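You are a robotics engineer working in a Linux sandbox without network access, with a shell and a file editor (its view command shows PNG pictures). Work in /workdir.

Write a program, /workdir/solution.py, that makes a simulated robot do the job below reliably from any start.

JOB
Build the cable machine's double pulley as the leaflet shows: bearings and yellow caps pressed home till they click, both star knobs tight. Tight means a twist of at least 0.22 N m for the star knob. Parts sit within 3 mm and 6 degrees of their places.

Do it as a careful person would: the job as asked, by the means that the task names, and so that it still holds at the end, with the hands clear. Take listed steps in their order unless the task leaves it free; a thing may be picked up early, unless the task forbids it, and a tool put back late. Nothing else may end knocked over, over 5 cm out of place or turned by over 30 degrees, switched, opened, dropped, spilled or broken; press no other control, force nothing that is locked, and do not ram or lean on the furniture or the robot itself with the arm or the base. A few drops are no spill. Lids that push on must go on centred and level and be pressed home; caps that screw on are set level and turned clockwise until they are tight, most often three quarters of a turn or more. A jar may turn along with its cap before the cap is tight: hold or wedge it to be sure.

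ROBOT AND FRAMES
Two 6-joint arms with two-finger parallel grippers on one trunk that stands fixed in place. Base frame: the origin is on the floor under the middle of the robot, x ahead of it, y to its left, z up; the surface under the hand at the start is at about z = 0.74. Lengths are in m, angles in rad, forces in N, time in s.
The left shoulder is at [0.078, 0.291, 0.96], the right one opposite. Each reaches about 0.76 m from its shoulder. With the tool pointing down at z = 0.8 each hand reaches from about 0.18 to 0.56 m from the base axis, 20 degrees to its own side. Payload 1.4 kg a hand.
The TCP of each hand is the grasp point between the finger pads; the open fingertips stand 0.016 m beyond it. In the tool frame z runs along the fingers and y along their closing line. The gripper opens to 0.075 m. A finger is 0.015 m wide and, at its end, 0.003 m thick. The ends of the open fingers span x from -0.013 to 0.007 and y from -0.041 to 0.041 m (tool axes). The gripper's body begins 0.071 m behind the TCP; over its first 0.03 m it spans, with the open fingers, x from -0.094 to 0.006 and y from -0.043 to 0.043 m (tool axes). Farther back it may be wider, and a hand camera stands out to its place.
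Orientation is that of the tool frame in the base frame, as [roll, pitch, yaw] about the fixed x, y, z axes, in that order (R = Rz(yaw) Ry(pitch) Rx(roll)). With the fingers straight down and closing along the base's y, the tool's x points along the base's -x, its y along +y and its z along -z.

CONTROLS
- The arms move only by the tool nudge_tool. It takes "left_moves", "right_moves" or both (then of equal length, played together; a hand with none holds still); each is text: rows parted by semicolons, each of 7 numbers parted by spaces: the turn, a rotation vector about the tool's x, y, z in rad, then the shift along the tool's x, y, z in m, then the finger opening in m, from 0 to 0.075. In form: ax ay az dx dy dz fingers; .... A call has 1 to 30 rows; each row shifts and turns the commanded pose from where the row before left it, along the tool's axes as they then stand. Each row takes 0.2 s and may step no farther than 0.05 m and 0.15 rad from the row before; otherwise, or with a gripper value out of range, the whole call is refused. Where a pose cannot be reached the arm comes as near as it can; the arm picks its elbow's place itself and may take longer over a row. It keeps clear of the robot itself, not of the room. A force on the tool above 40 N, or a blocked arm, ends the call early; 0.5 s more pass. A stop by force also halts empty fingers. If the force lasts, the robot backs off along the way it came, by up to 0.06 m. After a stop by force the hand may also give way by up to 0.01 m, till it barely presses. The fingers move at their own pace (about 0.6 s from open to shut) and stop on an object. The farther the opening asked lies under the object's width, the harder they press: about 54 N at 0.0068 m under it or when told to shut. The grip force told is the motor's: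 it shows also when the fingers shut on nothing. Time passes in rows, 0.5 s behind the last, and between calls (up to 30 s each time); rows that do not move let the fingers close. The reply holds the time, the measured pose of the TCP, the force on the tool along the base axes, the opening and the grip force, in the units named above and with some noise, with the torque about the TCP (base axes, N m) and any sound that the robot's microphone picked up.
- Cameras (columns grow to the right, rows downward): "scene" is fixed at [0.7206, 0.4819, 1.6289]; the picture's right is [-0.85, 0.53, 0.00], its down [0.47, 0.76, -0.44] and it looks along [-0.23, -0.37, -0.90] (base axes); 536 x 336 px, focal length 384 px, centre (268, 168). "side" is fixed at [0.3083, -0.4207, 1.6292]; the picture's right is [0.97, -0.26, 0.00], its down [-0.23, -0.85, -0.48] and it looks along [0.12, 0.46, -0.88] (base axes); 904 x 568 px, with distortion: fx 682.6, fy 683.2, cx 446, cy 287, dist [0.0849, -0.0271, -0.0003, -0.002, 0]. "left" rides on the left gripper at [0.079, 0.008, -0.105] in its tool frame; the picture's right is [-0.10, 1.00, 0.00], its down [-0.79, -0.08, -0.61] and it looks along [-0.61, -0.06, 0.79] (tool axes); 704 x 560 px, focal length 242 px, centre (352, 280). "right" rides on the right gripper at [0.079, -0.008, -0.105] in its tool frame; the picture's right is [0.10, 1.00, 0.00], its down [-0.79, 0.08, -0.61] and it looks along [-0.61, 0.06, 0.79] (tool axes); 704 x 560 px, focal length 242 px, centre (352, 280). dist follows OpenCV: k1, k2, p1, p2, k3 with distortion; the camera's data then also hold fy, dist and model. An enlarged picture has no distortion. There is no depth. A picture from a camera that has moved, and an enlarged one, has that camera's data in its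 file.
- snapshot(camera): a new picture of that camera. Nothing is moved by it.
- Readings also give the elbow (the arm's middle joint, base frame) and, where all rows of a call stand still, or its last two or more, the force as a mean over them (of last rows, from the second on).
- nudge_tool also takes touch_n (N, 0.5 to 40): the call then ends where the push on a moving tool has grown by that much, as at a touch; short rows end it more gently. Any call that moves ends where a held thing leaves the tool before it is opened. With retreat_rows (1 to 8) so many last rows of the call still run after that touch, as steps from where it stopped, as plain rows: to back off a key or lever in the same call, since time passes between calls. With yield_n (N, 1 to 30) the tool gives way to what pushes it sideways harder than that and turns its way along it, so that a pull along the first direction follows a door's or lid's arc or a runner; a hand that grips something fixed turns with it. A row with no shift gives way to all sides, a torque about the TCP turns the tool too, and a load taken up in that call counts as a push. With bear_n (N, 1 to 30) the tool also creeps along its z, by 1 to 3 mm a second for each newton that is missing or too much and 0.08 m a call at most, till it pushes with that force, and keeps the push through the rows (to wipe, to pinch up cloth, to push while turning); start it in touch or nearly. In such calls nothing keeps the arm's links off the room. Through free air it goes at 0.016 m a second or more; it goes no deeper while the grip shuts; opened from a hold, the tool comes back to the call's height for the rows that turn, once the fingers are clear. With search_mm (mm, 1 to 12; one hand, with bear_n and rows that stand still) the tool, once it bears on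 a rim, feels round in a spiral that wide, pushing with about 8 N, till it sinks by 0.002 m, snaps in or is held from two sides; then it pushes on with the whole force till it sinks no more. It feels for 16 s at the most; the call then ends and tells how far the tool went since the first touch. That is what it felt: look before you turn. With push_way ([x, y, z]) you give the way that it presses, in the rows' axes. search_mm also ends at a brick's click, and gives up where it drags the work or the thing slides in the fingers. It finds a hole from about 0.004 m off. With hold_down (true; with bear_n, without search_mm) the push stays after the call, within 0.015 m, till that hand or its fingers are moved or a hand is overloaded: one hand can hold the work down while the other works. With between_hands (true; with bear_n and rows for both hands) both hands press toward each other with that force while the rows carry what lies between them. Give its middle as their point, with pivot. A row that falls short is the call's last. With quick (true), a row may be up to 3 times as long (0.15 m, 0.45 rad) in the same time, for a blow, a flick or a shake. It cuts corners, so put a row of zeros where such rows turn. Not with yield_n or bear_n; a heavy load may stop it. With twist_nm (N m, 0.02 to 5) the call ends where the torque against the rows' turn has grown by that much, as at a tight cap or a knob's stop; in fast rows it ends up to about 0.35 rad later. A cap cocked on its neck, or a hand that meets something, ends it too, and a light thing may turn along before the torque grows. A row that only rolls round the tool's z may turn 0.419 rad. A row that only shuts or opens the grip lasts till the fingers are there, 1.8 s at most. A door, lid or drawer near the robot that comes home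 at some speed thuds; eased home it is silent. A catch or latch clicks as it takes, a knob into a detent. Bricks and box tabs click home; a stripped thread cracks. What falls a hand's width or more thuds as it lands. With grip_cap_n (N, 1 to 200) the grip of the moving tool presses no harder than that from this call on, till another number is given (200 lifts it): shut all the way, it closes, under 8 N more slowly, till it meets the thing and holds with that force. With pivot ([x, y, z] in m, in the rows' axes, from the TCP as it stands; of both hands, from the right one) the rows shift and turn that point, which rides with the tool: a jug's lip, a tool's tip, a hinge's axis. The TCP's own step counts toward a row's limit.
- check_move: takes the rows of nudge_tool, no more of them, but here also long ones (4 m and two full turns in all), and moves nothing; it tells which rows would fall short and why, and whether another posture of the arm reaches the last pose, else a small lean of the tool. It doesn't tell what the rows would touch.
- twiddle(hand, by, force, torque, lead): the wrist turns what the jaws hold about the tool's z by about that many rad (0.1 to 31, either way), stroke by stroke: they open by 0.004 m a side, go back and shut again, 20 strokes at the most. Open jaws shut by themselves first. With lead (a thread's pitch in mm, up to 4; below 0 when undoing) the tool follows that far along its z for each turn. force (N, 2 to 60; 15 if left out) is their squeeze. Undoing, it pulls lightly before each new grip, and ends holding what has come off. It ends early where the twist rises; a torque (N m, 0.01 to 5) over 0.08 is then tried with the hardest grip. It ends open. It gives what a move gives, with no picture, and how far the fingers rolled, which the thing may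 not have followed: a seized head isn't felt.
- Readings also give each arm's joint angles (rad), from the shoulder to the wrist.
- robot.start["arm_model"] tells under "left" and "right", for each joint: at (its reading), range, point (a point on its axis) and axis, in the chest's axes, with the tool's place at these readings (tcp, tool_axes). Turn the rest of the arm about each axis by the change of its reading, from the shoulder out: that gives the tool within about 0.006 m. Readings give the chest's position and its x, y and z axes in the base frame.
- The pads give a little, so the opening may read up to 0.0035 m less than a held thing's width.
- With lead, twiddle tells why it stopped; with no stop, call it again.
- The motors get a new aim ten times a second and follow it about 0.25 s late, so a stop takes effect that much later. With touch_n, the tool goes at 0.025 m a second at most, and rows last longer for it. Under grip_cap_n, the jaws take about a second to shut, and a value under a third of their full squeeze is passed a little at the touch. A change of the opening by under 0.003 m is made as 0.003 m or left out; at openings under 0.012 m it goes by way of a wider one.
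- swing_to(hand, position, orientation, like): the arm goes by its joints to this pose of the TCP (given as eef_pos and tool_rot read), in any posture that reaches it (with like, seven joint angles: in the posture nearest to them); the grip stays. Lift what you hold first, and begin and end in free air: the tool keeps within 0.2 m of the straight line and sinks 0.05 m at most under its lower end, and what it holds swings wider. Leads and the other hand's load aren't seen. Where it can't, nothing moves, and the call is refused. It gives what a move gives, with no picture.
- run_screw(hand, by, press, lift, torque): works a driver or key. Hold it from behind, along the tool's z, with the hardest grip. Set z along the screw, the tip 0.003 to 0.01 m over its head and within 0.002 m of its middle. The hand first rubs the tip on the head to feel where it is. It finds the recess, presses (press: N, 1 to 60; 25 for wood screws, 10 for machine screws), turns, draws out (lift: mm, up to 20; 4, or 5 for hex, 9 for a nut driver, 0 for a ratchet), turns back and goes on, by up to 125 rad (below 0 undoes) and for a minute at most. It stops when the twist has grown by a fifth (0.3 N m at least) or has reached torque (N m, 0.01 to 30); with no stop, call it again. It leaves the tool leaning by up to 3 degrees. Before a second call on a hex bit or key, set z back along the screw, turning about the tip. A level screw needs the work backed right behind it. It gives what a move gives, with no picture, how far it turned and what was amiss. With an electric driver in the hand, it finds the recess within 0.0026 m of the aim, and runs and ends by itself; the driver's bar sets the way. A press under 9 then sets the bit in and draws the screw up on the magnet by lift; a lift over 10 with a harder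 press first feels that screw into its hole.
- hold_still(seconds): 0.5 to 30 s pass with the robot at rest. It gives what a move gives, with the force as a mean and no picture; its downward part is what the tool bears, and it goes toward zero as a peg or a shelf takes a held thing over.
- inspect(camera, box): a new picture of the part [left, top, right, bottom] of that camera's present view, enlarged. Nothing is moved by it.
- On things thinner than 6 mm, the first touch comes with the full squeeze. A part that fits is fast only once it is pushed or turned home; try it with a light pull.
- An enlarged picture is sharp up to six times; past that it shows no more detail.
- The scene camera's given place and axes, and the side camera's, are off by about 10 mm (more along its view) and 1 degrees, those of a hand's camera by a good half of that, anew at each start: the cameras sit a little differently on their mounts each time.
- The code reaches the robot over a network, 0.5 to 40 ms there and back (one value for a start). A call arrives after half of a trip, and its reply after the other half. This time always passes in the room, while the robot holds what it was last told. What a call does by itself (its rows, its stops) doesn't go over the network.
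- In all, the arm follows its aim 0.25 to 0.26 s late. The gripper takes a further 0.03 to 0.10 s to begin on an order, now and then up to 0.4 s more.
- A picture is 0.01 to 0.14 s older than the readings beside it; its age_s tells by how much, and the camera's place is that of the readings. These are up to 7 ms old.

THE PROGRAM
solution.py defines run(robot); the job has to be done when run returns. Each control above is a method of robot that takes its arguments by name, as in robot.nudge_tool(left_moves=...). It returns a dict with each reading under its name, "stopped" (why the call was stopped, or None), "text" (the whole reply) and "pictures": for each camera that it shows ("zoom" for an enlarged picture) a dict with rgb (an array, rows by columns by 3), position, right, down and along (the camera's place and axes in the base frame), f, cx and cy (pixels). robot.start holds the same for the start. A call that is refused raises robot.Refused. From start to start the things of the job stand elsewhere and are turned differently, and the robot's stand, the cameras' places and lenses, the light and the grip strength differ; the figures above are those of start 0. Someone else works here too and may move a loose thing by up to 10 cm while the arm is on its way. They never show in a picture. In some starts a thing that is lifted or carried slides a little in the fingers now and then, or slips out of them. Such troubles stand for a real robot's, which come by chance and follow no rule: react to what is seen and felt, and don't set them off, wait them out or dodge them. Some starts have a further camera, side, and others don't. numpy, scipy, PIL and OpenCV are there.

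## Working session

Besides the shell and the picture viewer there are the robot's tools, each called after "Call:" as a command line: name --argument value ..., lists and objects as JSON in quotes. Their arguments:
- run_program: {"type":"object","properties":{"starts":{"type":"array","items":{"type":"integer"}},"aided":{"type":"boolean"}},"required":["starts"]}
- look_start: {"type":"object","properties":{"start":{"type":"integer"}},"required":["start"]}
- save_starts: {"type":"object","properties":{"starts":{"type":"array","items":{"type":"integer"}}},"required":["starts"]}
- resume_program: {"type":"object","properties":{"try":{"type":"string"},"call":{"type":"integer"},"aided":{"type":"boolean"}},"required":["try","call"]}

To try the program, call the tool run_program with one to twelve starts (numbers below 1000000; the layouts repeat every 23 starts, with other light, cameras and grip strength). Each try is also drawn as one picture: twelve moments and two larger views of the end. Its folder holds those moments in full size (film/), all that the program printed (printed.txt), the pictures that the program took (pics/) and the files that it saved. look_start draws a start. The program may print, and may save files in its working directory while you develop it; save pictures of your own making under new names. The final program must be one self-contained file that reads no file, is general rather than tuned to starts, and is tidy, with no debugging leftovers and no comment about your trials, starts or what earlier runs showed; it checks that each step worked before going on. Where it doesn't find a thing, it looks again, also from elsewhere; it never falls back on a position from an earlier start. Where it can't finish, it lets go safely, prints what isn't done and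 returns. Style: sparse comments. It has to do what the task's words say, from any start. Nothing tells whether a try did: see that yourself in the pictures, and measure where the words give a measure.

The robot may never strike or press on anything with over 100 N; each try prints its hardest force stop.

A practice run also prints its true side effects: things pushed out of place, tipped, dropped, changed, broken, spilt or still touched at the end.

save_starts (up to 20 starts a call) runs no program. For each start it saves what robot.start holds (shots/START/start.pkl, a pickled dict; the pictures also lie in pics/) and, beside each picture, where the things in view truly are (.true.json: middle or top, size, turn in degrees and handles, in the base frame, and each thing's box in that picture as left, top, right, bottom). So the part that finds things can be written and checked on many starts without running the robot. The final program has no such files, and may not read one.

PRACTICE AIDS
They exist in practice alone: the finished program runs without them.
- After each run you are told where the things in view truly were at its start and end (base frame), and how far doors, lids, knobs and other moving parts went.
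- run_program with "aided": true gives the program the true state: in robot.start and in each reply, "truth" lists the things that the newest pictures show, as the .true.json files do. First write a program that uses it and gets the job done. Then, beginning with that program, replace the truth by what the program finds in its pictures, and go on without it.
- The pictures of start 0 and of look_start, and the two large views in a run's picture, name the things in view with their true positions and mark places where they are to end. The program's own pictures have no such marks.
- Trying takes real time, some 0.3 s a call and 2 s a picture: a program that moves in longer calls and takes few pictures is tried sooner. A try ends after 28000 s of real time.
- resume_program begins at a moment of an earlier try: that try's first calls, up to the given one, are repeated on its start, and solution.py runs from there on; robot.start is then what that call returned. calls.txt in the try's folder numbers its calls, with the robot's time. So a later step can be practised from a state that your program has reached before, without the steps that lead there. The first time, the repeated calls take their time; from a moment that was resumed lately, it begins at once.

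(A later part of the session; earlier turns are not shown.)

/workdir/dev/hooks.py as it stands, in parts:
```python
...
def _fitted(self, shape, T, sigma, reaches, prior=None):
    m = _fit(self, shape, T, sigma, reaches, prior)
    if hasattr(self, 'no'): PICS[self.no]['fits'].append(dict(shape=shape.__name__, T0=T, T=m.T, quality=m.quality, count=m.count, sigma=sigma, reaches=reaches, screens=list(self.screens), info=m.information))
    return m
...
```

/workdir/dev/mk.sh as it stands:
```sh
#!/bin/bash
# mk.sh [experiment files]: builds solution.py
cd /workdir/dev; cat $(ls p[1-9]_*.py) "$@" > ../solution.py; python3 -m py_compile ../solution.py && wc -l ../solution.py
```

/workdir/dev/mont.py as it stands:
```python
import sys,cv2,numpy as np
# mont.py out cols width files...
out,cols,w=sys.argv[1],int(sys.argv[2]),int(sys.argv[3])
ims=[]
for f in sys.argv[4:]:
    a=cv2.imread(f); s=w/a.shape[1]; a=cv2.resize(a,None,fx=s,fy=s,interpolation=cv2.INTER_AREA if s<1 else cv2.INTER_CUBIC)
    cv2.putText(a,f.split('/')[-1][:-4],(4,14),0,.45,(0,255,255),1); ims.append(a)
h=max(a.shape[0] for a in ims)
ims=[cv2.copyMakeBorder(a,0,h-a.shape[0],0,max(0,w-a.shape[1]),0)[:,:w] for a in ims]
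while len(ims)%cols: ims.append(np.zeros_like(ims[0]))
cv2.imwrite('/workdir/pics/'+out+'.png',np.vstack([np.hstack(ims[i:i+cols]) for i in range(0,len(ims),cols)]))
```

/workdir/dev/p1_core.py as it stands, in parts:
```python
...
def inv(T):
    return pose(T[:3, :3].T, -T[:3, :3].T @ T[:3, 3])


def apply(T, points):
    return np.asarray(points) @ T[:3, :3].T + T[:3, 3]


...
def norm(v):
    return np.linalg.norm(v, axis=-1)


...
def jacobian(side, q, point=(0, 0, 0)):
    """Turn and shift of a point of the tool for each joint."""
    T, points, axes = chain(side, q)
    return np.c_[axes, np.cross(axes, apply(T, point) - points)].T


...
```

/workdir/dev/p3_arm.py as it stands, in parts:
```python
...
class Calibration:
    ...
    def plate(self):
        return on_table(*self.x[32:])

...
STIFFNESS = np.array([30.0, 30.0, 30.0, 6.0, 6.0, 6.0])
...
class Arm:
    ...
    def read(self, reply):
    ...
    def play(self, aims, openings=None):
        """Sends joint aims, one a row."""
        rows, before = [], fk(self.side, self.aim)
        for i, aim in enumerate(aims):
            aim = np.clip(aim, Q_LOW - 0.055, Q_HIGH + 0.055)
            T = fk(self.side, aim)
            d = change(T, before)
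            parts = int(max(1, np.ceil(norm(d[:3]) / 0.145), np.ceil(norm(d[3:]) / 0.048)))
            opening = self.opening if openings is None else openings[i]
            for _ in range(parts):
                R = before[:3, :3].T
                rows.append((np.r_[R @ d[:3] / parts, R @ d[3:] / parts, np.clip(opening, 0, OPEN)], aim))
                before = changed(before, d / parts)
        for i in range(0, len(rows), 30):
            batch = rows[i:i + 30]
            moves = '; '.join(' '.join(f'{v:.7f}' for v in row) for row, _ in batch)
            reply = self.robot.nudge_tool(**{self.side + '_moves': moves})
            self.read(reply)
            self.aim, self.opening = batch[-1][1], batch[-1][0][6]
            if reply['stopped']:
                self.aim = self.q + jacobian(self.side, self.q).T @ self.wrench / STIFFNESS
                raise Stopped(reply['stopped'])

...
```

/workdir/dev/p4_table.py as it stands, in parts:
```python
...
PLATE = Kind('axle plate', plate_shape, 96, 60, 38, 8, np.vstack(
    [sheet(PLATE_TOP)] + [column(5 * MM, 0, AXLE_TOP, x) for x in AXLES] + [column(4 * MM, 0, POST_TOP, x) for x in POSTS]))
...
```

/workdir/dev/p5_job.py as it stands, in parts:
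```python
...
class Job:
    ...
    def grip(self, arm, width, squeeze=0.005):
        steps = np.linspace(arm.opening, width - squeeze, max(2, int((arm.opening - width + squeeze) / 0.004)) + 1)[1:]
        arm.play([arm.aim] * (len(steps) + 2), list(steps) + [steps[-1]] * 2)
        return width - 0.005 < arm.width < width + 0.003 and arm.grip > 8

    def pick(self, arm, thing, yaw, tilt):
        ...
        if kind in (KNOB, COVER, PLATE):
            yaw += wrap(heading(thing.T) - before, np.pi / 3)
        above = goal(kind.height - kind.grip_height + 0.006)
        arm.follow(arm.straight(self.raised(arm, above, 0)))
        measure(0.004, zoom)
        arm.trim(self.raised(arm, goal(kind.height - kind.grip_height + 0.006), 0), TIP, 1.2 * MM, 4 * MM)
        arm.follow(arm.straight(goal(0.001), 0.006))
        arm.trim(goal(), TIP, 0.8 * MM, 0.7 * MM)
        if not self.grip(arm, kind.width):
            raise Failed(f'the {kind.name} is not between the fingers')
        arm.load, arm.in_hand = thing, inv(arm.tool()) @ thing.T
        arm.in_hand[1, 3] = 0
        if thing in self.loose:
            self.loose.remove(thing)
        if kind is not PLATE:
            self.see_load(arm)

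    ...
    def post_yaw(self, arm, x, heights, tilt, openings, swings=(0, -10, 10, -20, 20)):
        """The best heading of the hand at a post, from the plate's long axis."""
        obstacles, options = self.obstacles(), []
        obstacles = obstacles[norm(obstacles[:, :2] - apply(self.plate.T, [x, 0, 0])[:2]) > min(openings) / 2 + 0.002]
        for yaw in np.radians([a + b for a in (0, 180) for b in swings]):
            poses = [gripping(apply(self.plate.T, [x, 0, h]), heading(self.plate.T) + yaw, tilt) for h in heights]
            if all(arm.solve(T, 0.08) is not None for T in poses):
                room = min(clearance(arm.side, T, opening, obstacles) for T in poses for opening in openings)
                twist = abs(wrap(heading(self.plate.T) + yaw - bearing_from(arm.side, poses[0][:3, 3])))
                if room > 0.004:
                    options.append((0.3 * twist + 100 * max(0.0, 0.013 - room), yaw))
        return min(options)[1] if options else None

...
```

Call:
run_program --starts '[0,2]' --aided true

```text
start 0: the program crashed; ended at 211 s after 141 calls; force stops 0; side effects: none; picture: runs/009_start0/film.png
truly, at the start (base frame, m): axle plate middle [0.417, 0.072, 0.77], turned 5.0 degrees; axle spacer middle [0.66, 0.389, 0.744], turned 80.0 degrees; axle spacer middle [0.537, 0.415, 0.744], turned -82.0 degrees; cable sheave middle [0.378, 0.289, 0.749], turned 163.0 degrees; axle spacer middle [0.385, 0.161, 0.744], turned 104.0 degrees; axle spacer middle [0.57, 0.069, 0.744], turned 14.0 degrees; cable sheave middle [0.51, 0.176, 0.749], turned 15.0 degrees; guard sleeve middle [0.303, -0.021, 0.757], turned 18.0 degrees; guard sleeve middle [0.469, -0.016, 0.757], turned -133.0 degrees; guard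 sleeve middle [0.537, -0.251, 0.757], turned -175.0 degrees; cover plate middle [0.655, 0.116, 0.756], turned -94.0 degrees; ball bearing middle [0.623, 0.253, 0.744], turned -138.0 degrees; star knob middle [0.571, -0.136, 0.752], turned 52.0 degrees; ball bearing middle [0.565, 0.328, 0.744], turned 137.0 degrees; star knob middle [0.406, -0.257, 0.752], turned 115.0 degrees; post cap middle [0.614, -0.258, 0.747], turned -130.0 degrees
truly, at the end (base frame, m): axle plate middle [0.261, 0.098, 0.77], turned -91.0 degrees; axle spacer middle [0.66, 0.389, 0.744], turned 80.0 degrees; axle spacer middle [0.537, 0.415, 0.744], turned -82.0 degrees; cable sheave middle [0.261, 0.057, 0.754], turned 71.0 degrees; axle spacer middle [0.385, 0.161, 0.744], turned 104.0 degrees; axle spacer middle [0.57, 0.069, 0.744], turned 14.0 degrees; cable sheave middle [0.262, 0.139, 0.754], turned -60.0 degrees; guard sleeve middle [0.303, -0.021, 0.757], turned 18.0 degrees; guard sleeve middle [0.469, -0.016, 0.757], turned -133.0 degrees; guard sleeve middle [0.537, -0.251, 0.757], turned -175.0 degrees; cover plate middle [0.655, 0.116, 0.756], turned -94.0 degrees; ball bearing middle [0.623, 0.253, 0.744], turned -138.0 degrees; star knob middle [0.571, -0.136, 0.752], turned 52.0 degrees; ball bearing middle [0.565, 0.328, 0.744], turned 137.0 degrees; star knob middle [0.406, -0.257, 0.752], turned 115.0 degrees; post cap middle [0.614, -0.258, 0.747], turned -130.0 degrees
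Traceback (most recent call last):
  File "solution.py", line 1131, in run
    finally: dump()
             ~~~~^^
  File "solution.py", line 1069, in dump
    def dump(): pickle.dump(dict(LOG=LOG, PICS=PICS), open('log.pkl', 'wb'))
                ~~~~~~~~~~~^^^^^^^^^^^^^^^^^^^^^^^^^^^^^^^^^^^^^^^^^^^^^^^^^
AttributeError: Can't get local object 'tube.<locals>.contains'

start 2: the program ran to its end; ended at 71 s after 37 calls; force stops 0; side effects: none; picture: runs/009_start2/film.png
truly, at the start (base frame, m): axle plate middle [0.486, 0.064, 0.77], turned -86.0 degrees; axle spacer middle [0.567, 0.224, 0.744], turned -60.0 degrees; axle spacer middle [0.364, 0.057, 0.744], turned 26.0 degrees; cable sheave middle [0.563, 0.31, 0.749], turned 54.0 degrees; axle spacer middle [0.276, 0.228, 0.744], turned 97.0 degrees; axle spacer middle [0.49, 0.188, 0.744], turned 20.0 degrees; cable sheave middle [0.54, 0.462, 0.749], turned -61.0 degrees; guard sleeve middle [0.573, -0.107, 0.757], turned -168.0 degrees; guard sleeve middle [0.381, -0.185, 0.757], turned 97.0 degrees; guard sleeve middle [0.622, -0.207, 0.757], turned 51.0 degrees; cover plate middle [0.646, 0.083, 0.756], turned -92.0 degrees; ball bearing middle [0.379, 0.138, 0.744], turned 17.0 degrees; star knob middle [0.349, -0.009, 0.752], turned -15.0 degrees; ball bearing middle [0.648, 0.268, 0.744], turned 4.0 degrees; star knob middle [0.645, -0.275, 0.752], turned -174.0 degrees; post cap middle [0.671, -0.151, 0.747], turned -162.0 degrees
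truly, at the end (base frame, m): axle plate middle [0.268, -0.004, 0.77], turned -89.0 degrees; axle spacer middle [0.567, 0.224, 0.744], turned -60.0 degrees; axle spacer middle [0.364, 0.057, 0.744], turned 26.0 degrees; cable sheave middle [0.563, 0.31, 0.749], turned 54.0 degrees; axle spacer middle [0.276, 0.228, 0.744], turned 97.0 degrees; axle spacer middle [0.49, 0.188, 0.744], turned 20.0 degrees; cable sheave middle [0.54, 0.462, 0.749], turned -61.0 degrees; guard sleeve middle [0.573, -0.107, 0.757], turned -168.0 degrees; guard sleeve middle [0.381, -0.185, 0.757], turned 97.0 degrees; guard sleeve middle [0.622, -0.207, 0.757], turned 51.0 degrees; cover plate middle [0.646, 0.083, 0.756], turned -92.0 degrees; ball bearing middle [0.379, 0.138, 0.744], turned 17.0 degrees; star knob middle [0.349, -0.009, 0.752], turned -15.0 degrees; ball bearing middle [0.648, 0.268, 0.744], turned 4.0 degrees; star knob middle [0.645, -0.275, 0.752], turned -174.0 degrees; post cap middle [0.671, -0.151, 0.747], turned -162.0 degrees
```

```bash
cd /workdir/runs; cat 009_start0/out.txt; echo; cat 009_start2/out.txt
```

```text
1/2 left [-0.2 -0.2 0.2 0.0 -0.0 -0.0] 0.8271028037383178
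2/3 left [-3.3 2.2 -1.3 -0.8 -0.9 0.0] 0.8537170263788969
3/4 left [1.0 -0.1 2.7 0.2 1.1 -0.4] 0.84688995215311
4/5 left [-2.5 -0.9 -1.6 -0.4 -0.8 0.5] 0.8308823529411765
6/7 right [0.9 1.8 0.8 0.0 -0.4 0.2] 0.7905882352941176
7/8 right [0.0 1.0 0.2 0.1 -0.4 0.1] 0.8004640371229699
8/9 right [0.0 3.2 4.9 -1.2 0.9 0.1] 0.7086247086247086
9/10 right [-1.0 -0.4 -3.5 1.1 -0.7 -0.2] 0.7388235294117647
9/10 [-21.9 4.7 -16.6 28.1 -2.9 -42.3 0.6 1.9 2.2 3.8 -6.2 8.5 7.6 -1.1 -2.6 4.8 24.5 -19.5 7.9 -34.7 30.8 45.8 1.0 2.1 2.6 3.1 9.1 -1.9 0.8 0.5 -3.2 0.1 417.5 78.6 114.6]
9/10 [(np.float64(0.12342188328112114), np.float64(-0.3077752948858952), np.float64(0.3490658503988659)), (np.float64(0.22814163840078083), np.float64(-0.09833578464657566), np.float64(0.3490658503988659))]
16/12 w 0.007 43.3
23/13 plate [-2.7 2.9 6.7 -8.2 7.6 1.3]
23/13 no grasp spacer
23/13 no grasp spacer
23/13 pick sheave left [ 0.   -0.27  0.35] 0.0 [510.0 176.0 740.0]
40/16 picked [508.8 186.5 738.0] w 0.057 29.7 [2.2 -0.0 18.7] [-340.0 -3.2 -940.4]
60/21 aligned sheave -0.041 0 [-0.1 0.3 -0.5] [1.6 1.8 62.4]
61/21 dipped [-0.4 -1.1 55.2]
62/22 sunk [0.7 0.5 41.7]
63/22 seated [0.7 -0.4 10.7] 0.012
66/23 pick sheave left [ 0.   -0.03  0.35] 0.0 [378.0 289.0 740.0]
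83/26 picked [372.9 297.8 738.3] w 0.0572 35.4 [4.2 -0.0 18.3] [-340.6 -9.1 -940.2]
98/30 aligned sheave 0.041 0 [0.1 0.3 -0.3] [1.6 1.1 62.2]
99/30 dipped [-0.2 -1.0 55.5]
100/31 sunk [-0.0 0.4 42.4]
101/31 seated [0.5 0.3 10.9] 0.012
104/32 no grasp bearing
104/32 no grasp bearing

1/2 left [0.1 0.3 0.1 -0.1 0.0 -0.0] 0.7827102803738317
2/3 left [-2.4 0.9 -0.5 -0.3 -0.7 -0.0] 0.8251748251748252
3/4 left [2.5 0.4 1.0 -0.3 0.1 0.0] 0.8424821002386634
4/5 left [-0.3 1.2 -0.6 -0.8 -1.1 0.1] 0.8095238095238095
6/7 right [-0.3 0.2 -0.3 -0.1 -0.1 0.0] 0.8392434988179669
7/8 right [-1.4 0.8 -2.2 0.0 -0.4 -0.0] 0.8159806295399515
8/9 right [1.6 1.7 4.5 -1.4 1.4 -0.2] 0.27423167848699764
9/10 right [-0.1 -0.5 0.2 -0.2 0.3 -0.0] 0.8764845605700713
9/10 [-1.0 -14.2 1.3 -26.2 11.1 0.9 0.8 2.1 2.4 3.4 3.4 5.9 4.2 3.0 -0.3 -0.2 -0.6 -9.1 -3.3 -25.0 -2.1 -8.6 0.9 2.0 2.4 3.2 -3.1 1.8 -2.0 -1.1 3.5 -2.5 491.6 65.2 -1492.6]
9/10 [(np.float64(0.2878095182858642), np.float64(-1.073433899119288), np.float64(0.3490658503988659)), (np.float64(0.28814913487226446), np.float64(0.07848340719696933), np.float64(0.3490658503988659))]
20/12 w 0.0075 28.4
22/12    ! stopped in row 17 (left hand): the held thing left the tool; the commanded pose is now the measured one
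22/12 Traceback (most recent call last):
  File "solution.py", line 1112, in run
    job.put_down(L,S);job.cross(L,job.raised(L,L.tool(),TRAVEL_HEIGHT));job.see_plate(L);log('plate',f1(change(job.plate.T,S)))
    ~~~~~~~~~~~~^^^^^
  File "solution.py", line 963, in put_down
    self.travel(arm, shifted(goal, 0.02 * UP))
    ~~~~~~~~~~~^^^^^^^^^^^^^^^^^^^^^^^^^^^^^^^
  File "solution.py", line 785, in travel
    self.cross(arm, T, opening)
    ~~~~~~~~~~^^^^^^^^^^^^^^^^^
  File "solution.py", line 801, in cross
    arm.follow(path, opening)
    ~~~~~~~~~~^^^^^^^^^^^^^^^
  File "solution.py", line 611, in follow
    self.play(aims, None if opening is None else [opening] * len(aims))
    ~~~~~~~~~^^^^^^^^^^^^^^^^^^^^^^^^^^^^^^^^^^^^^^^^^^^^^^^^^^^^^^^^^^
  File "solution.py", line 1049, in _logged
    try: _play(self, aims, openings)
         ~~~~~^^^^^^^^^^^^^^^^^^^^^^
  File "solution.py", line 598, in play
    raise Stopped(reply['stopped'])
<run_path>.Stopped: stopped in row 17 (left hand): the held thing left the tool; the commanded pose is now the measured one
```

View /workdir/runs/009_start2/film.png

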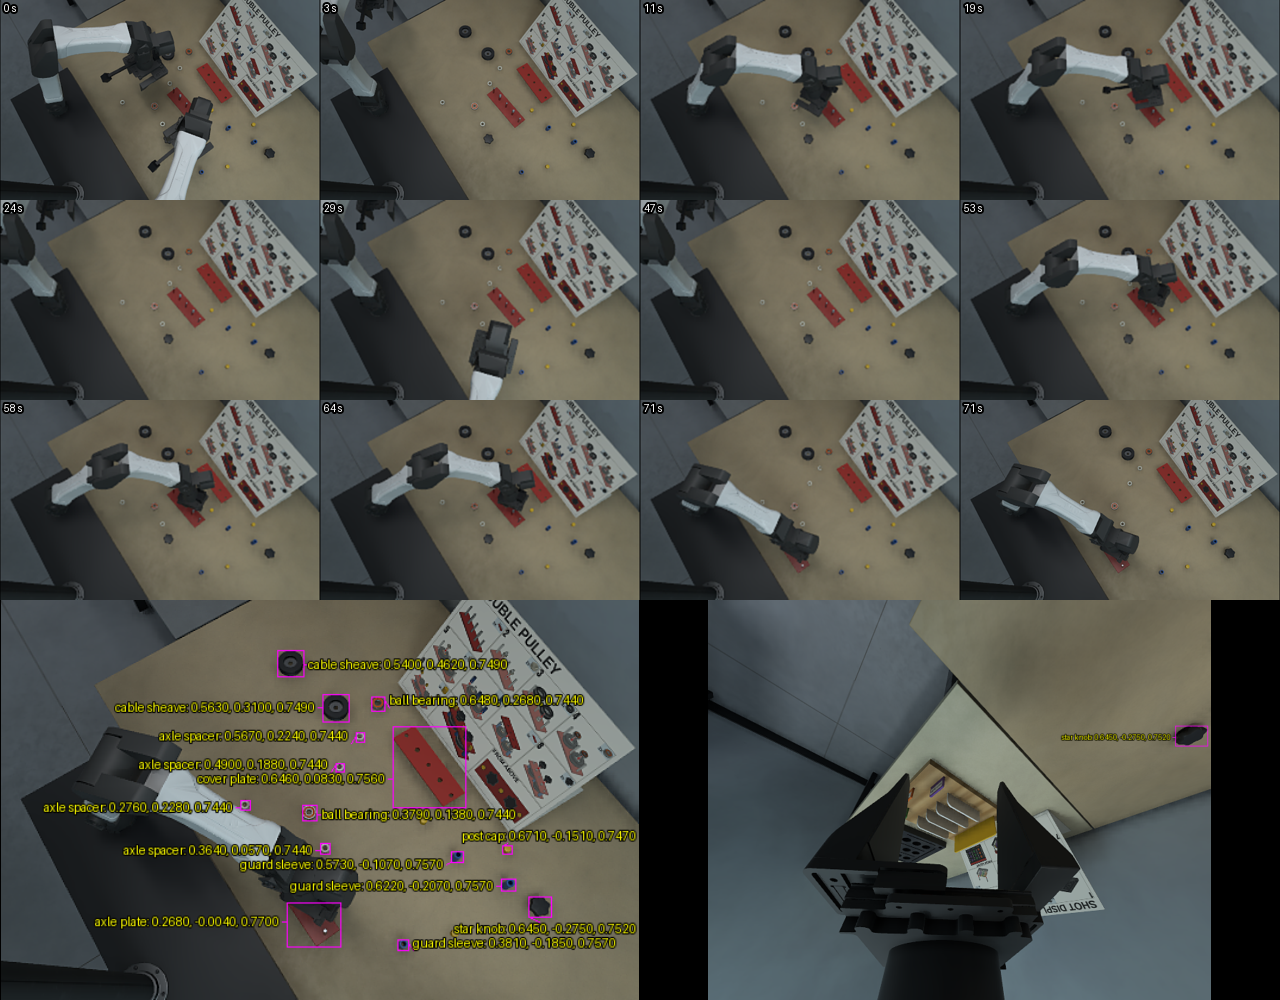

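```bash
cd /workdir/runs/009_start0; tail -8 ../009_start2/calls.txt | cut -c1-200; python3 ../../dev/mont.py m 4 480 v011.png v013.png v015.png v016.png v018.png v020.png v021.png v031.png
```

```text
30 59.0 s nudge_tool
31 60.2 s nudge_tool
32 61.3 s nudge_tool
33 62.4 s nudge_tool
34 63.6 s nudge_tool
35 65.3 s nudge_tool
36 67.4 s nudge_tool
37 71.5 s nudge_tool
```

View /workdir/pics/m.png

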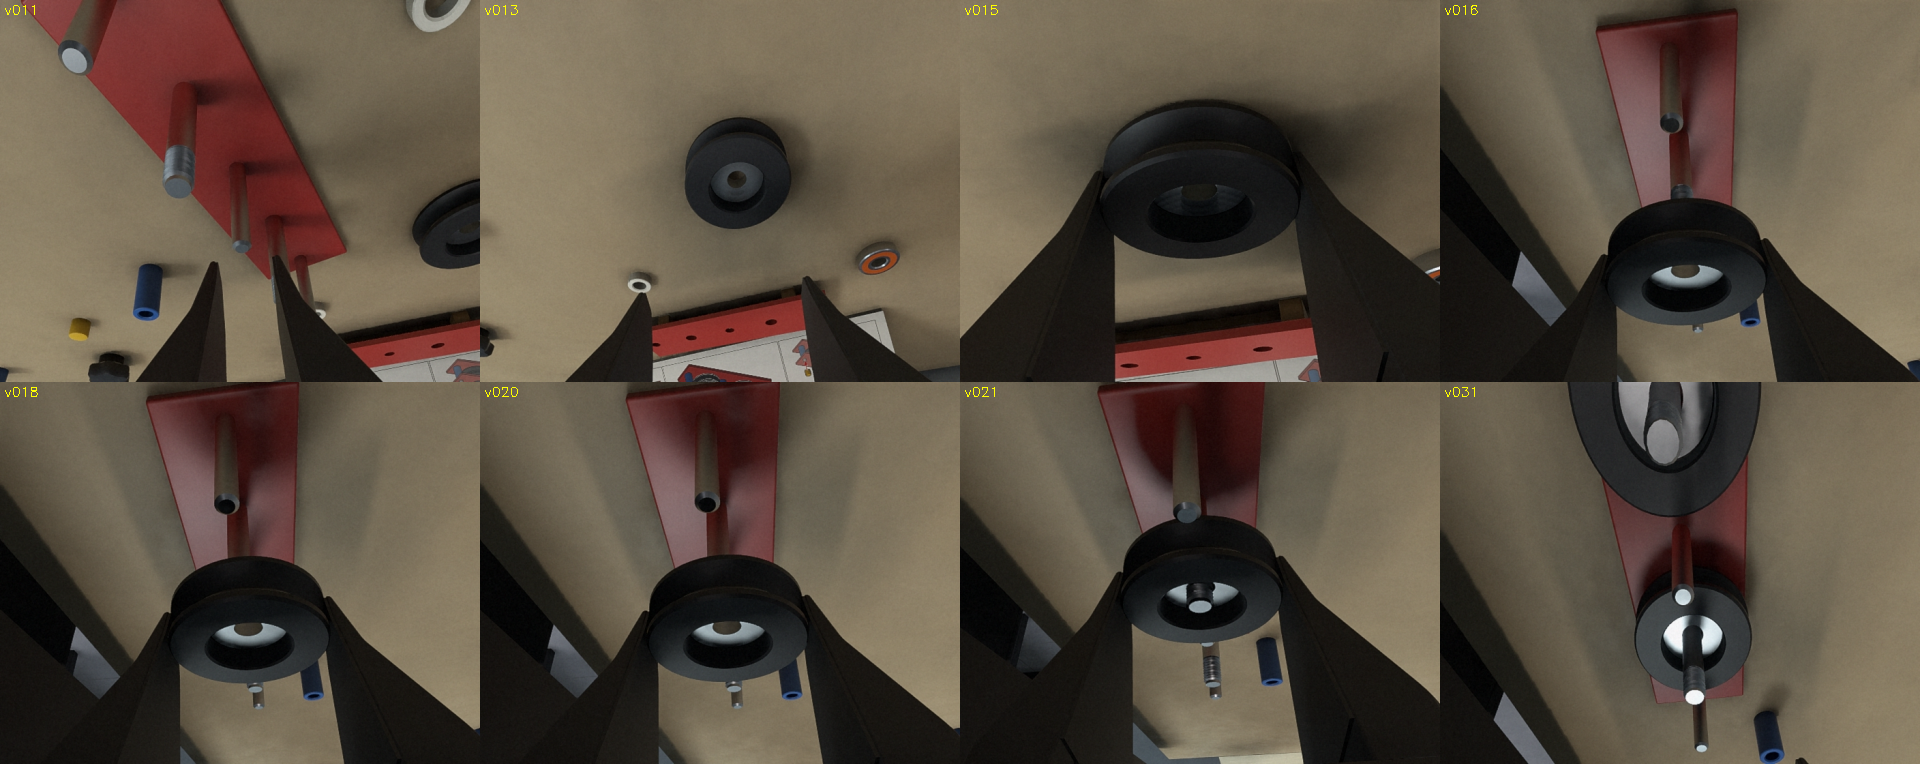

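```bash
cd /workdir/dev; python3 - <<'E'
s=open('p3_arm.py').read()
s=s.replace("self.aim = self.q + jacobian(self.side, self.q).T @ self.wrench / STIFFNESS","self.aim = self.q.copy()")
open('p3_arm.py','w').write(s)
s=open('p5_job.py').read()
s=s.replace('''        obstacles = obstacles[norm(obstacles[:, :2] - apply(self.plate.T, [x, 0, 0])[:2]) > min(openings) / 2 + 0.002]
''','''        local = apply(inv(self.plate.T), obstacles) - [x, 0, 0]
        obstacles = obstacles[(norm(local[:, :2]) > min(openings) / 2 + 0.002) & (local[:, 2] > min(heights))]
''')
s=s.replace("if not self.grip(arm, kind.width):","if not self.grip(arm, kind.width, 0.008 if kind is PLATE else 0.006):")
open('p5_job.py','w').write(s)
s=open('hooks.py').read()
s=s.replace("screens=list(self.screens), ","screens=[T for T,_ in self.screens], ")
open('hooks.py','w').write(s)
E
./mk.sh hooks.py e2.py
```

```text
1132 ../solution.py
```

Call:
run_program --starts '[0,2]' --aided true

```text
start 0: the program ran to its end; ended at 138 s after 86 calls; force stops 0; side effects: pl high1 is still touched; picture: runs/010_start0/film.png
truly, at the start (base frame, m): axle plate middle [0.417, 0.072, 0.77], turned 5.0 degrees; axle spacer middle [0.66, 0.389, 0.744], turned 80.0 degrees; axle spacer middle [0.537, 0.415, 0.744], turned -82.0 degrees; cable sheave middle [0.378, 0.289, 0.749], turned 163.0 degrees; axle spacer middle [0.385, 0.161, 0.744], turned 104.0 degrees; axle spacer middle [0.57, 0.069, 0.744], turned 14.0 degrees; cable sheave middle [0.51, 0.176, 0.749], turned 15.0 degrees; guard sleeve middle [0.303, -0.021, 0.757], turned 18.0 degrees; guard sleeve middle [0.469, -0.016, 0.757], turned -133.0 degrees; guard sleeve middle [0.537, -0.251, 0.757], turned -175.0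 degrees; cover plate middle [0.655, 0.116, 0.756], turned -94.0 degrees; ball bearing middle [0.623, 0.253, 0.744], turned -138.0 degrees; star knob middle [0.571, -0.136, 0.752], turned 52.0 degrees; ball bearing middle [0.565, 0.328, 0.744], turned 137.0 degrees; star knob middle [0.406, -0.257, 0.752], turned 115.0 degrees; post cap middle [0.614, -0.258, 0.747], turned -130.0 degrees
truly, at the end (base frame, m): axle plate middle [0.262, 0.096, 0.77], turned -90.0 degrees; axle spacer middle [0.66, 0.389, 0.744], turned 80.0 degrees; axle spacer middle [0.537, 0.415, 0.744], turned -82.0 degrees; cable sheave middle [0.378, 0.289, 0.749], turned 163.0 degrees; axle spacer middle [0.385, 0.161, 0.744], turned 104.0 degrees; axle spacer middle [0.265, 0.133, 0.816], turned -29.0 degrees; cable sheave middle [0.51, 0.176, 0.749], turned 15.0 degrees; guard sleeve middle [0.303, -0.021, 0.757], turned 18.0 degrees; guard sleeve middle [0.469, -0.016, 0.757], turned -133.0 degrees; guard sleeve middle [0.537, -0.251, 0.757], turned -175.0 degrees; cover plate middle [0.655, 0.116, 0.756], turned -94.0 degrees; ball bearing middle [0.623, 0.253, 0.744], turned -138.0 degrees; star knob middle [0.571, -0.136, 0.752], turned 52.0 degrees; ball bearing middle [0.565, 0.328, 0.744], turned 137.0 degrees; star knob middle [0.406, -0.257, 0.752], turned 115.0 degrees; post cap middle [0.614, -0.258, 0.747], turned -130.0 degrees

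start 2: the program ran to its end; ended at 122 s after 72 calls; force stops 0; side effects: none; picture: runs/010_start2/film.png
truly, at the start (base frame, m): axle plate middle [0.486, 0.064, 0.77], turned -86.0 degrees; axle spacer middle [0.567, 0.224, 0.744], turned -60.0 degrees; axle spacer middle [0.364, 0.057, 0.744], turned 26.0 degrees; cable sheave middle [0.563, 0.31, 0.749], turned 54.0 degrees; axle spacer middle [0.276, 0.228, 0.744], turned 97.0 degrees; axle spacer middle [0.49, 0.188, 0.744], turned 20.0 degrees; cable sheave middle [0.54, 0.462, 0.749], turned -61.0 degrees; guard sleeve middle [0.573, -0.107, 0.757], turned -168.0 degrees; guard sleeve middle [0.381, -0.185, 0.757], turned 97.0 degrees; guard sleeve middle [0.622, -0.207, 0.757], turned 51.0 degrees; cover plate middle [0.646, 0.083, 0.756], turned -92.0 degrees; ball bearing middle [0.379, 0.138, 0.744], turned 17.0 degrees; star knob middle [0.349, -0.009, 0.752], turned -15.0 degrees; ball bearing middle [0.648, 0.268, 0.744], turned 4.0 degrees; star knob middle [0.645, -0.275, 0.752], turned -174.0 degrees; post cap middle [0.671, -0.151, 0.747], turned -162.0 degrees
truly, at the end (base frame, m): axle plate middle [0.269, -0.009, 0.77], turned -90.0 degrees; axle spacer middle [0.567, 0.224, 0.744], turned -60.0 degrees; axle spacer middle [0.37, 0.051, 0.744], turned 22.0 degrees; cable sheave middle [0.563, 0.31, 0.749], turned 54.0 degrees; axle spacer middle [0.276, 0.228, 0.744], turned 97.0 degrees; axle spacer middle [0.49, 0.188, 0.744], turned 20.0 degrees; cable sheave middle [0.54, 0.462, 0.749], turned -61.0 degrees; guard sleeve middle [0.573, -0.107, 0.757], turned -168.0 degrees; guard sleeve middle [0.381, -0.185, 0.757], turned 97.0 degrees; guard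 sleeve middle [0.622, -0.207, 0.757], turned 51.0 degrees; cover plate middle [0.646, 0.083, 0.756], turned -92.0 degrees; ball bearing middle [0.379, 0.138, 0.744], turned 17.0 degrees; star knob middle [0.349, -0.009, 0.752], turned -15.0 degrees; ball bearing middle [0.648, 0.268, 0.744], turned 4.0 degrees; star knob middle [0.645, -0.275, 0.752], turned -174.0 degrees; post cap middle [0.671, -0.151, 0.747], turned -162.0 degrees
```

```bash
cd /workdir/runs; tail -n +11 010_start0/out.txt; echo; tail -n +11 010_start2/out.txt
```

```text
17/12 w 0.007 46.5
24/13 plate [-1.4 -0.1 8.7 -7.7 8.5 1.1]
24/13 pick spacer left [ 0.   -0.43  0.35] 0.17453292519943295 [570.0 69.0 740.0]
44/16 picked [570.3 80.2 740.7] w 0.0176 34.1 [3.6 0.0 17.5] [-340.2 -9.6 -940.3]
58/20 aligned spacer -0.041 0 [-0.2 0.4 0.6] [1.7 1.9 61.3]
59/20 dipped [1.4 1.3 59.5]
60/21 sunk [3.3 0.9 53.8]
61/22 Traceback (most recent call last):
  File "solution.py", line 1120, in run
    job.thread(a,x,seat,y);job.let_go(a);job.mounted.append((kind,x,seat))
    ~~~~~~~~~~^^^^^^^^^^^^
  File "solution.py", line 1033, in thread
    self.see_load(arm)
    ~~~~~~~~~~~~~^^^^^
  File "solution.py", line 885, in see_load
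    raise Failed(f'the {kind.name} is not seen in the hand')
<run_path>.Failed: the spacer is not seen in the hand


19/12 w 0.0075 17.1
26/13 plate [-4.8 0.2 -0.9 -5.1 11.3 1.6]
26/13 pick spacer left [ 0.   -0.67  0.35] 0.17453292519943295 [364.0 57.0 740.0]
54/15 Traceback (most recent call last):
  File "solution.py", line 1119, in run
    job.pick(a,t,*g[1:]);log('picked',f1(t.T[:3,3]),'w',a.width,a.grip,f1(a.in_hand[:3,3]),f1(a.in_hand[:3,2]))
    ~~~~~~~~^^^^^^^^^^^^
  File "solution.py", line 946, in pick
    raise Failed(f'the {kind.name} is not between the fingers')
<run_path>.Failed: the spacer is not between the fingers
```

```bash
cd /workdir; ls; ls dev runs; wc -l dev/*.py; cat dev/mk.sh; cat dev/p1_core.py
```

```text
__pycache__
dev
ov.py
pics
runs
shots
solution.py
start0
dev:
an1.py
an2.py
an3.py
base0.py
cal1.pkl
cal1.py
cal2.py
cal3.py
cal4.pkl
cal4.py
cal5.py
calf.py
e1.py
e2.py
hooks.py
kin0.py
lay.py
lib.py
mk.sh
mont.py
p1_core.py
p2_vision.py
p3_arm.py
p4_table.py
p5_job.py
plot.py
t1.py
t2.py
vis0.py

runs:
002_start0
003_start0
004_start0
004_start1
005_start0
005_start1
006_start0
006_start1
006_start2
007_start0
007_start2
008_start0
008_start1
009_start0
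009_start2
010_start0
010_start2
   13 dev/an1.py
    7 dev/an2.py
   19 dev/an3.py
   97 dev/base0.py
   54 dev/cal1.py
   14 dev/cal2.py
   30 dev/cal3.py
   29 dev/cal4.py
   39 dev/cal5.py
   77 dev/calf.py
   18 dev/e1.py
   51 dev/e2.py
   42 dev/hooks.py
   18 dev/kin0.py
   24 dev/lay.py
   15 dev/lib.py
   11 dev/mont.py
  176 dev/p1_core.py
  277 dev/p2_vision.py
  228 dev/p3_arm.py
   61 dev/p4_table.py
  297 dev/p5_job.py
   21 dev/plot.py
   16 dev/t1.py
   18 dev/t2.py
   90 dev/vis0.py
 1742 total
#!/bin/bash
# mk.sh [experiment files]: builds solution.py
cd /workdir/dev; cat $(ls p[1-9]_*.py) "$@" > ../solution.py; python3 -m py_compile ../solution.py && wc -l ../solution.py
"""Builds the cable machine's double pulley with two soft arms and their hand cameras."""
import cv2
import numpy as np
from scipy.spatial.transform import Rotation

MM = 0.001
TABLE = 0.74
UP = np.array([0.0, 0.0, 1.0])


class Failed(Exception):
    """A step did not work."""


# ---------------------------------------------------------------- geometry

def rx(a):
    c, s = np.cos(a), np.sin(a)
    return np.array([[1, 0, 0], [0, c, -s], [0, s, c]])


def ry(a):
    c, s = np.cos(a), np.sin(a)
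    return np.array([[c, 0, s], [0, 1, 0], [-s, 0, c]])


def rz(a):
    c, s = np.cos(a), np.sin(a)
    return np.array([[c, -s, 0], [s, c, 0], [0, 0, 1]])


def turn(w):
    return Rotation.from_rotvec(w).as_matrix()


def rotvec(R):
    return Rotation.from_matrix(R).as_rotvec()


def pose(R=np.eye(3), p=(0, 0, 0)):
    T = np.eye(4)
    T[:3, :3], T[:3, 3] = R, p
    return T


def inv(T):
    return pose(T[:3, :3].T, -T[:3, :3].T @ T[:3, 3])


def apply(T, points):
    return np.asarray(points) @ T[:3, :3].T + T[:3, 3]


def shifted(T, by):
    return pose(T[:3, :3], T[:3, 3] + by)


def changed(T, d):
    """T turned about its own origin by d[:3] and shifted by d[3:]."""
    return pose(turn(d[:3]) @ T[:3, :3], T[:3, 3] + d[3:])


def change(T, since):
    return np.r_[rotvec(T[:3, :3] @ since[:3, :3].T), T[:3, 3] - since[:3, 3]]


def on_table(x, y, yaw=0.0, height=0.0):
    return pose(rz(yaw), (x, y, TABLE + height))


def heading(T):
    return np.arctan2(T[1, 0], T[0, 0])


def wrap(a, period=2 * np.pi):
    return (a + period / 2) % period - period / 2


def norm(v):
    return np.linalg.norm(v, axis=-1)


# ---------------------------------------------------------------- kinematics

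SIGN = {'left': 1, 'right': -1}
SHOULDER = {side: np.array([0.06, 0.3 * s, 0.96]) for side, s in SIGN.items()}
DOWN = np.diag([-1.0, 1.0, -1.0])
Q_LOW = np.array([-2.2, -1.2, 0.42, -1.47, 0.2, -1.99])
Q_HIGH = np.array([2.2, 1.95, 2.9, 1.47, 2.94, 1.99])


def chain(side, q):
    """The tool's pose, and a point and the direction of each joint axis."""
    s = SIGN[side]
    A = rz(-s * q[0])
    upper = SHOULDER[side] + A @ [0.02, 0, 0]
    elbow = upper + A @ ry(q[1]) @ [0, 0, 0.264]
    fore = elbow + A @ ry(q[1] + q[2] - np.pi / 2) @ [0.245, 0, 0.06]
    B = A @ ry(q[1] + q[2] + q[3] - np.pi)
    wrist = fore + B @ [0, 0, -0.074]
    C = B @ rx(s * (q[4] - np.pi / 2))
    R = C @ rz(s * q[5]) @ DOWN
    points = np.array([SHOULDER[side], upper, elbow, fore, wrist, wrist])
    axes = np.array([-s * UP, A[:, 1], A[:, 1], A[:, 1], s * B[:, 0], s * C[:, 2]])
    return pose(R, wrist + R @ [0.044, 0, 0.1663]), points, axes


def fk(side, q):
    return chain(side, q)[0]


def jacobian(side, q, point=(0, 0, 0)):
    """Turn and shift of a point of the tool for each joint."""
    T, points, axes = chain(side, q)
    return np.c_[axes, np.cross(axes, apply(T, point) - points)].T


def ik(side, T):
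    s = SIGN[side]
    W = apply(T, [-0.044, 0, -0.1663]) - SHOULDER[side]
    azimuth = np.arctan2(W[1], W[0])
    M = rz(-azimuth) @ T[:3, :3] @ DOWN
    pitch = np.arctan2(M[0, 2], M[2, 2])
    r = np.hypot(W[0], W[1]) - 0.02 + 0.074 * np.sin(pitch)
    z = W[2] + 0.074 * np.cos(pitch)
    a, b = 0.264, np.hypot(0.245, 0.06)
    cosine = (r * r + z * z - a * a - b * b) / (2 * a * b)
    if abs(cosine) > 1:
        return None
    bend = np.arccos(cosine)
    upper = np.arctan2(r, z) - np.arctan2(b * np.sin(bend), a + b * cosine)
    elbow = bend + np.arctan2(0.06, 0.245)
    return np.array([-s * azimuth, upper, elbow, pitch - upper - elbow + np.pi,
                     np.pi / 2 - s * np.arcsin(np.clip(M[1, 2], -1, 1)), s * np.arctan2(M[1, 0], M[1, 1])])


def gravity_load(side, q):
    """Rough torque of the arm's own weight on each joint."""
    T, points, axes = chain(side, q)
    masses = ((1.2, (points[1] + points[2]) / 2, 2), (0.9, (points[2] + points[3]) / 2, 3),
              (0.45, points[3], 3), (0.8, apply(T, [-0.04, 0, -0.12]), 6))
    load = np.zeros(6)
    for mass, at, n in masses:
        lever = at - points[:n]
        load[:n] += 9.81 * mass * (axes[:n, 1] * lever[:, 0] - axes[:n, 0] * lever[:, 1])
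    return load


def facing(yaw, tilt, roll=0.0):
    """Tool axes: fingers down, their tips swung toward yaw by tilt, closing across it."""
    return rz(yaw) @ rx(roll) @ ry(-tilt) @ DOWN


def bearing_from(side, p):
    return np.arctan2(p[1] - SHOULDER[side][1], p[0] - SHOULDER[side][0])


def nominal_mount(side):
    s = SIGN[side]
    return pose(rz(0.098 * s) @ ry(-0.6587) @ rz(np.pi / 2), (0.0792, 0.0077 * s, -0.105))


# ---------------------------------------------------------------- the hand's shape

TIP = np.array([0.006, 0.0, 0.016])


def hand_distance(P, opening):
    """Lower bound of the distance from points (tool axes) to fingers and gripper body."""
    x, y, back = P[..., 0], np.abs(P[..., 1]), TIP[2] - P[..., 2]
    out = y - opening / 2
    thick = np.minimum(0.003 + np.maximum(0.16 * back, 0.42 * (back - 0.0135)), 0.024)
    finger = np.maximum.reduce([-back, back - 0.09, x - 0.0065, (-0.0045 - 0.86 * back - x) * 0.76,
                                -out, (out - thick) * 0.92])
    body = np.maximum.reduce([0.087 - back, back - 0.26, x - 0.0065, -0.094 - x, y - 0.046])
    return np.minimum(finger, body)
```

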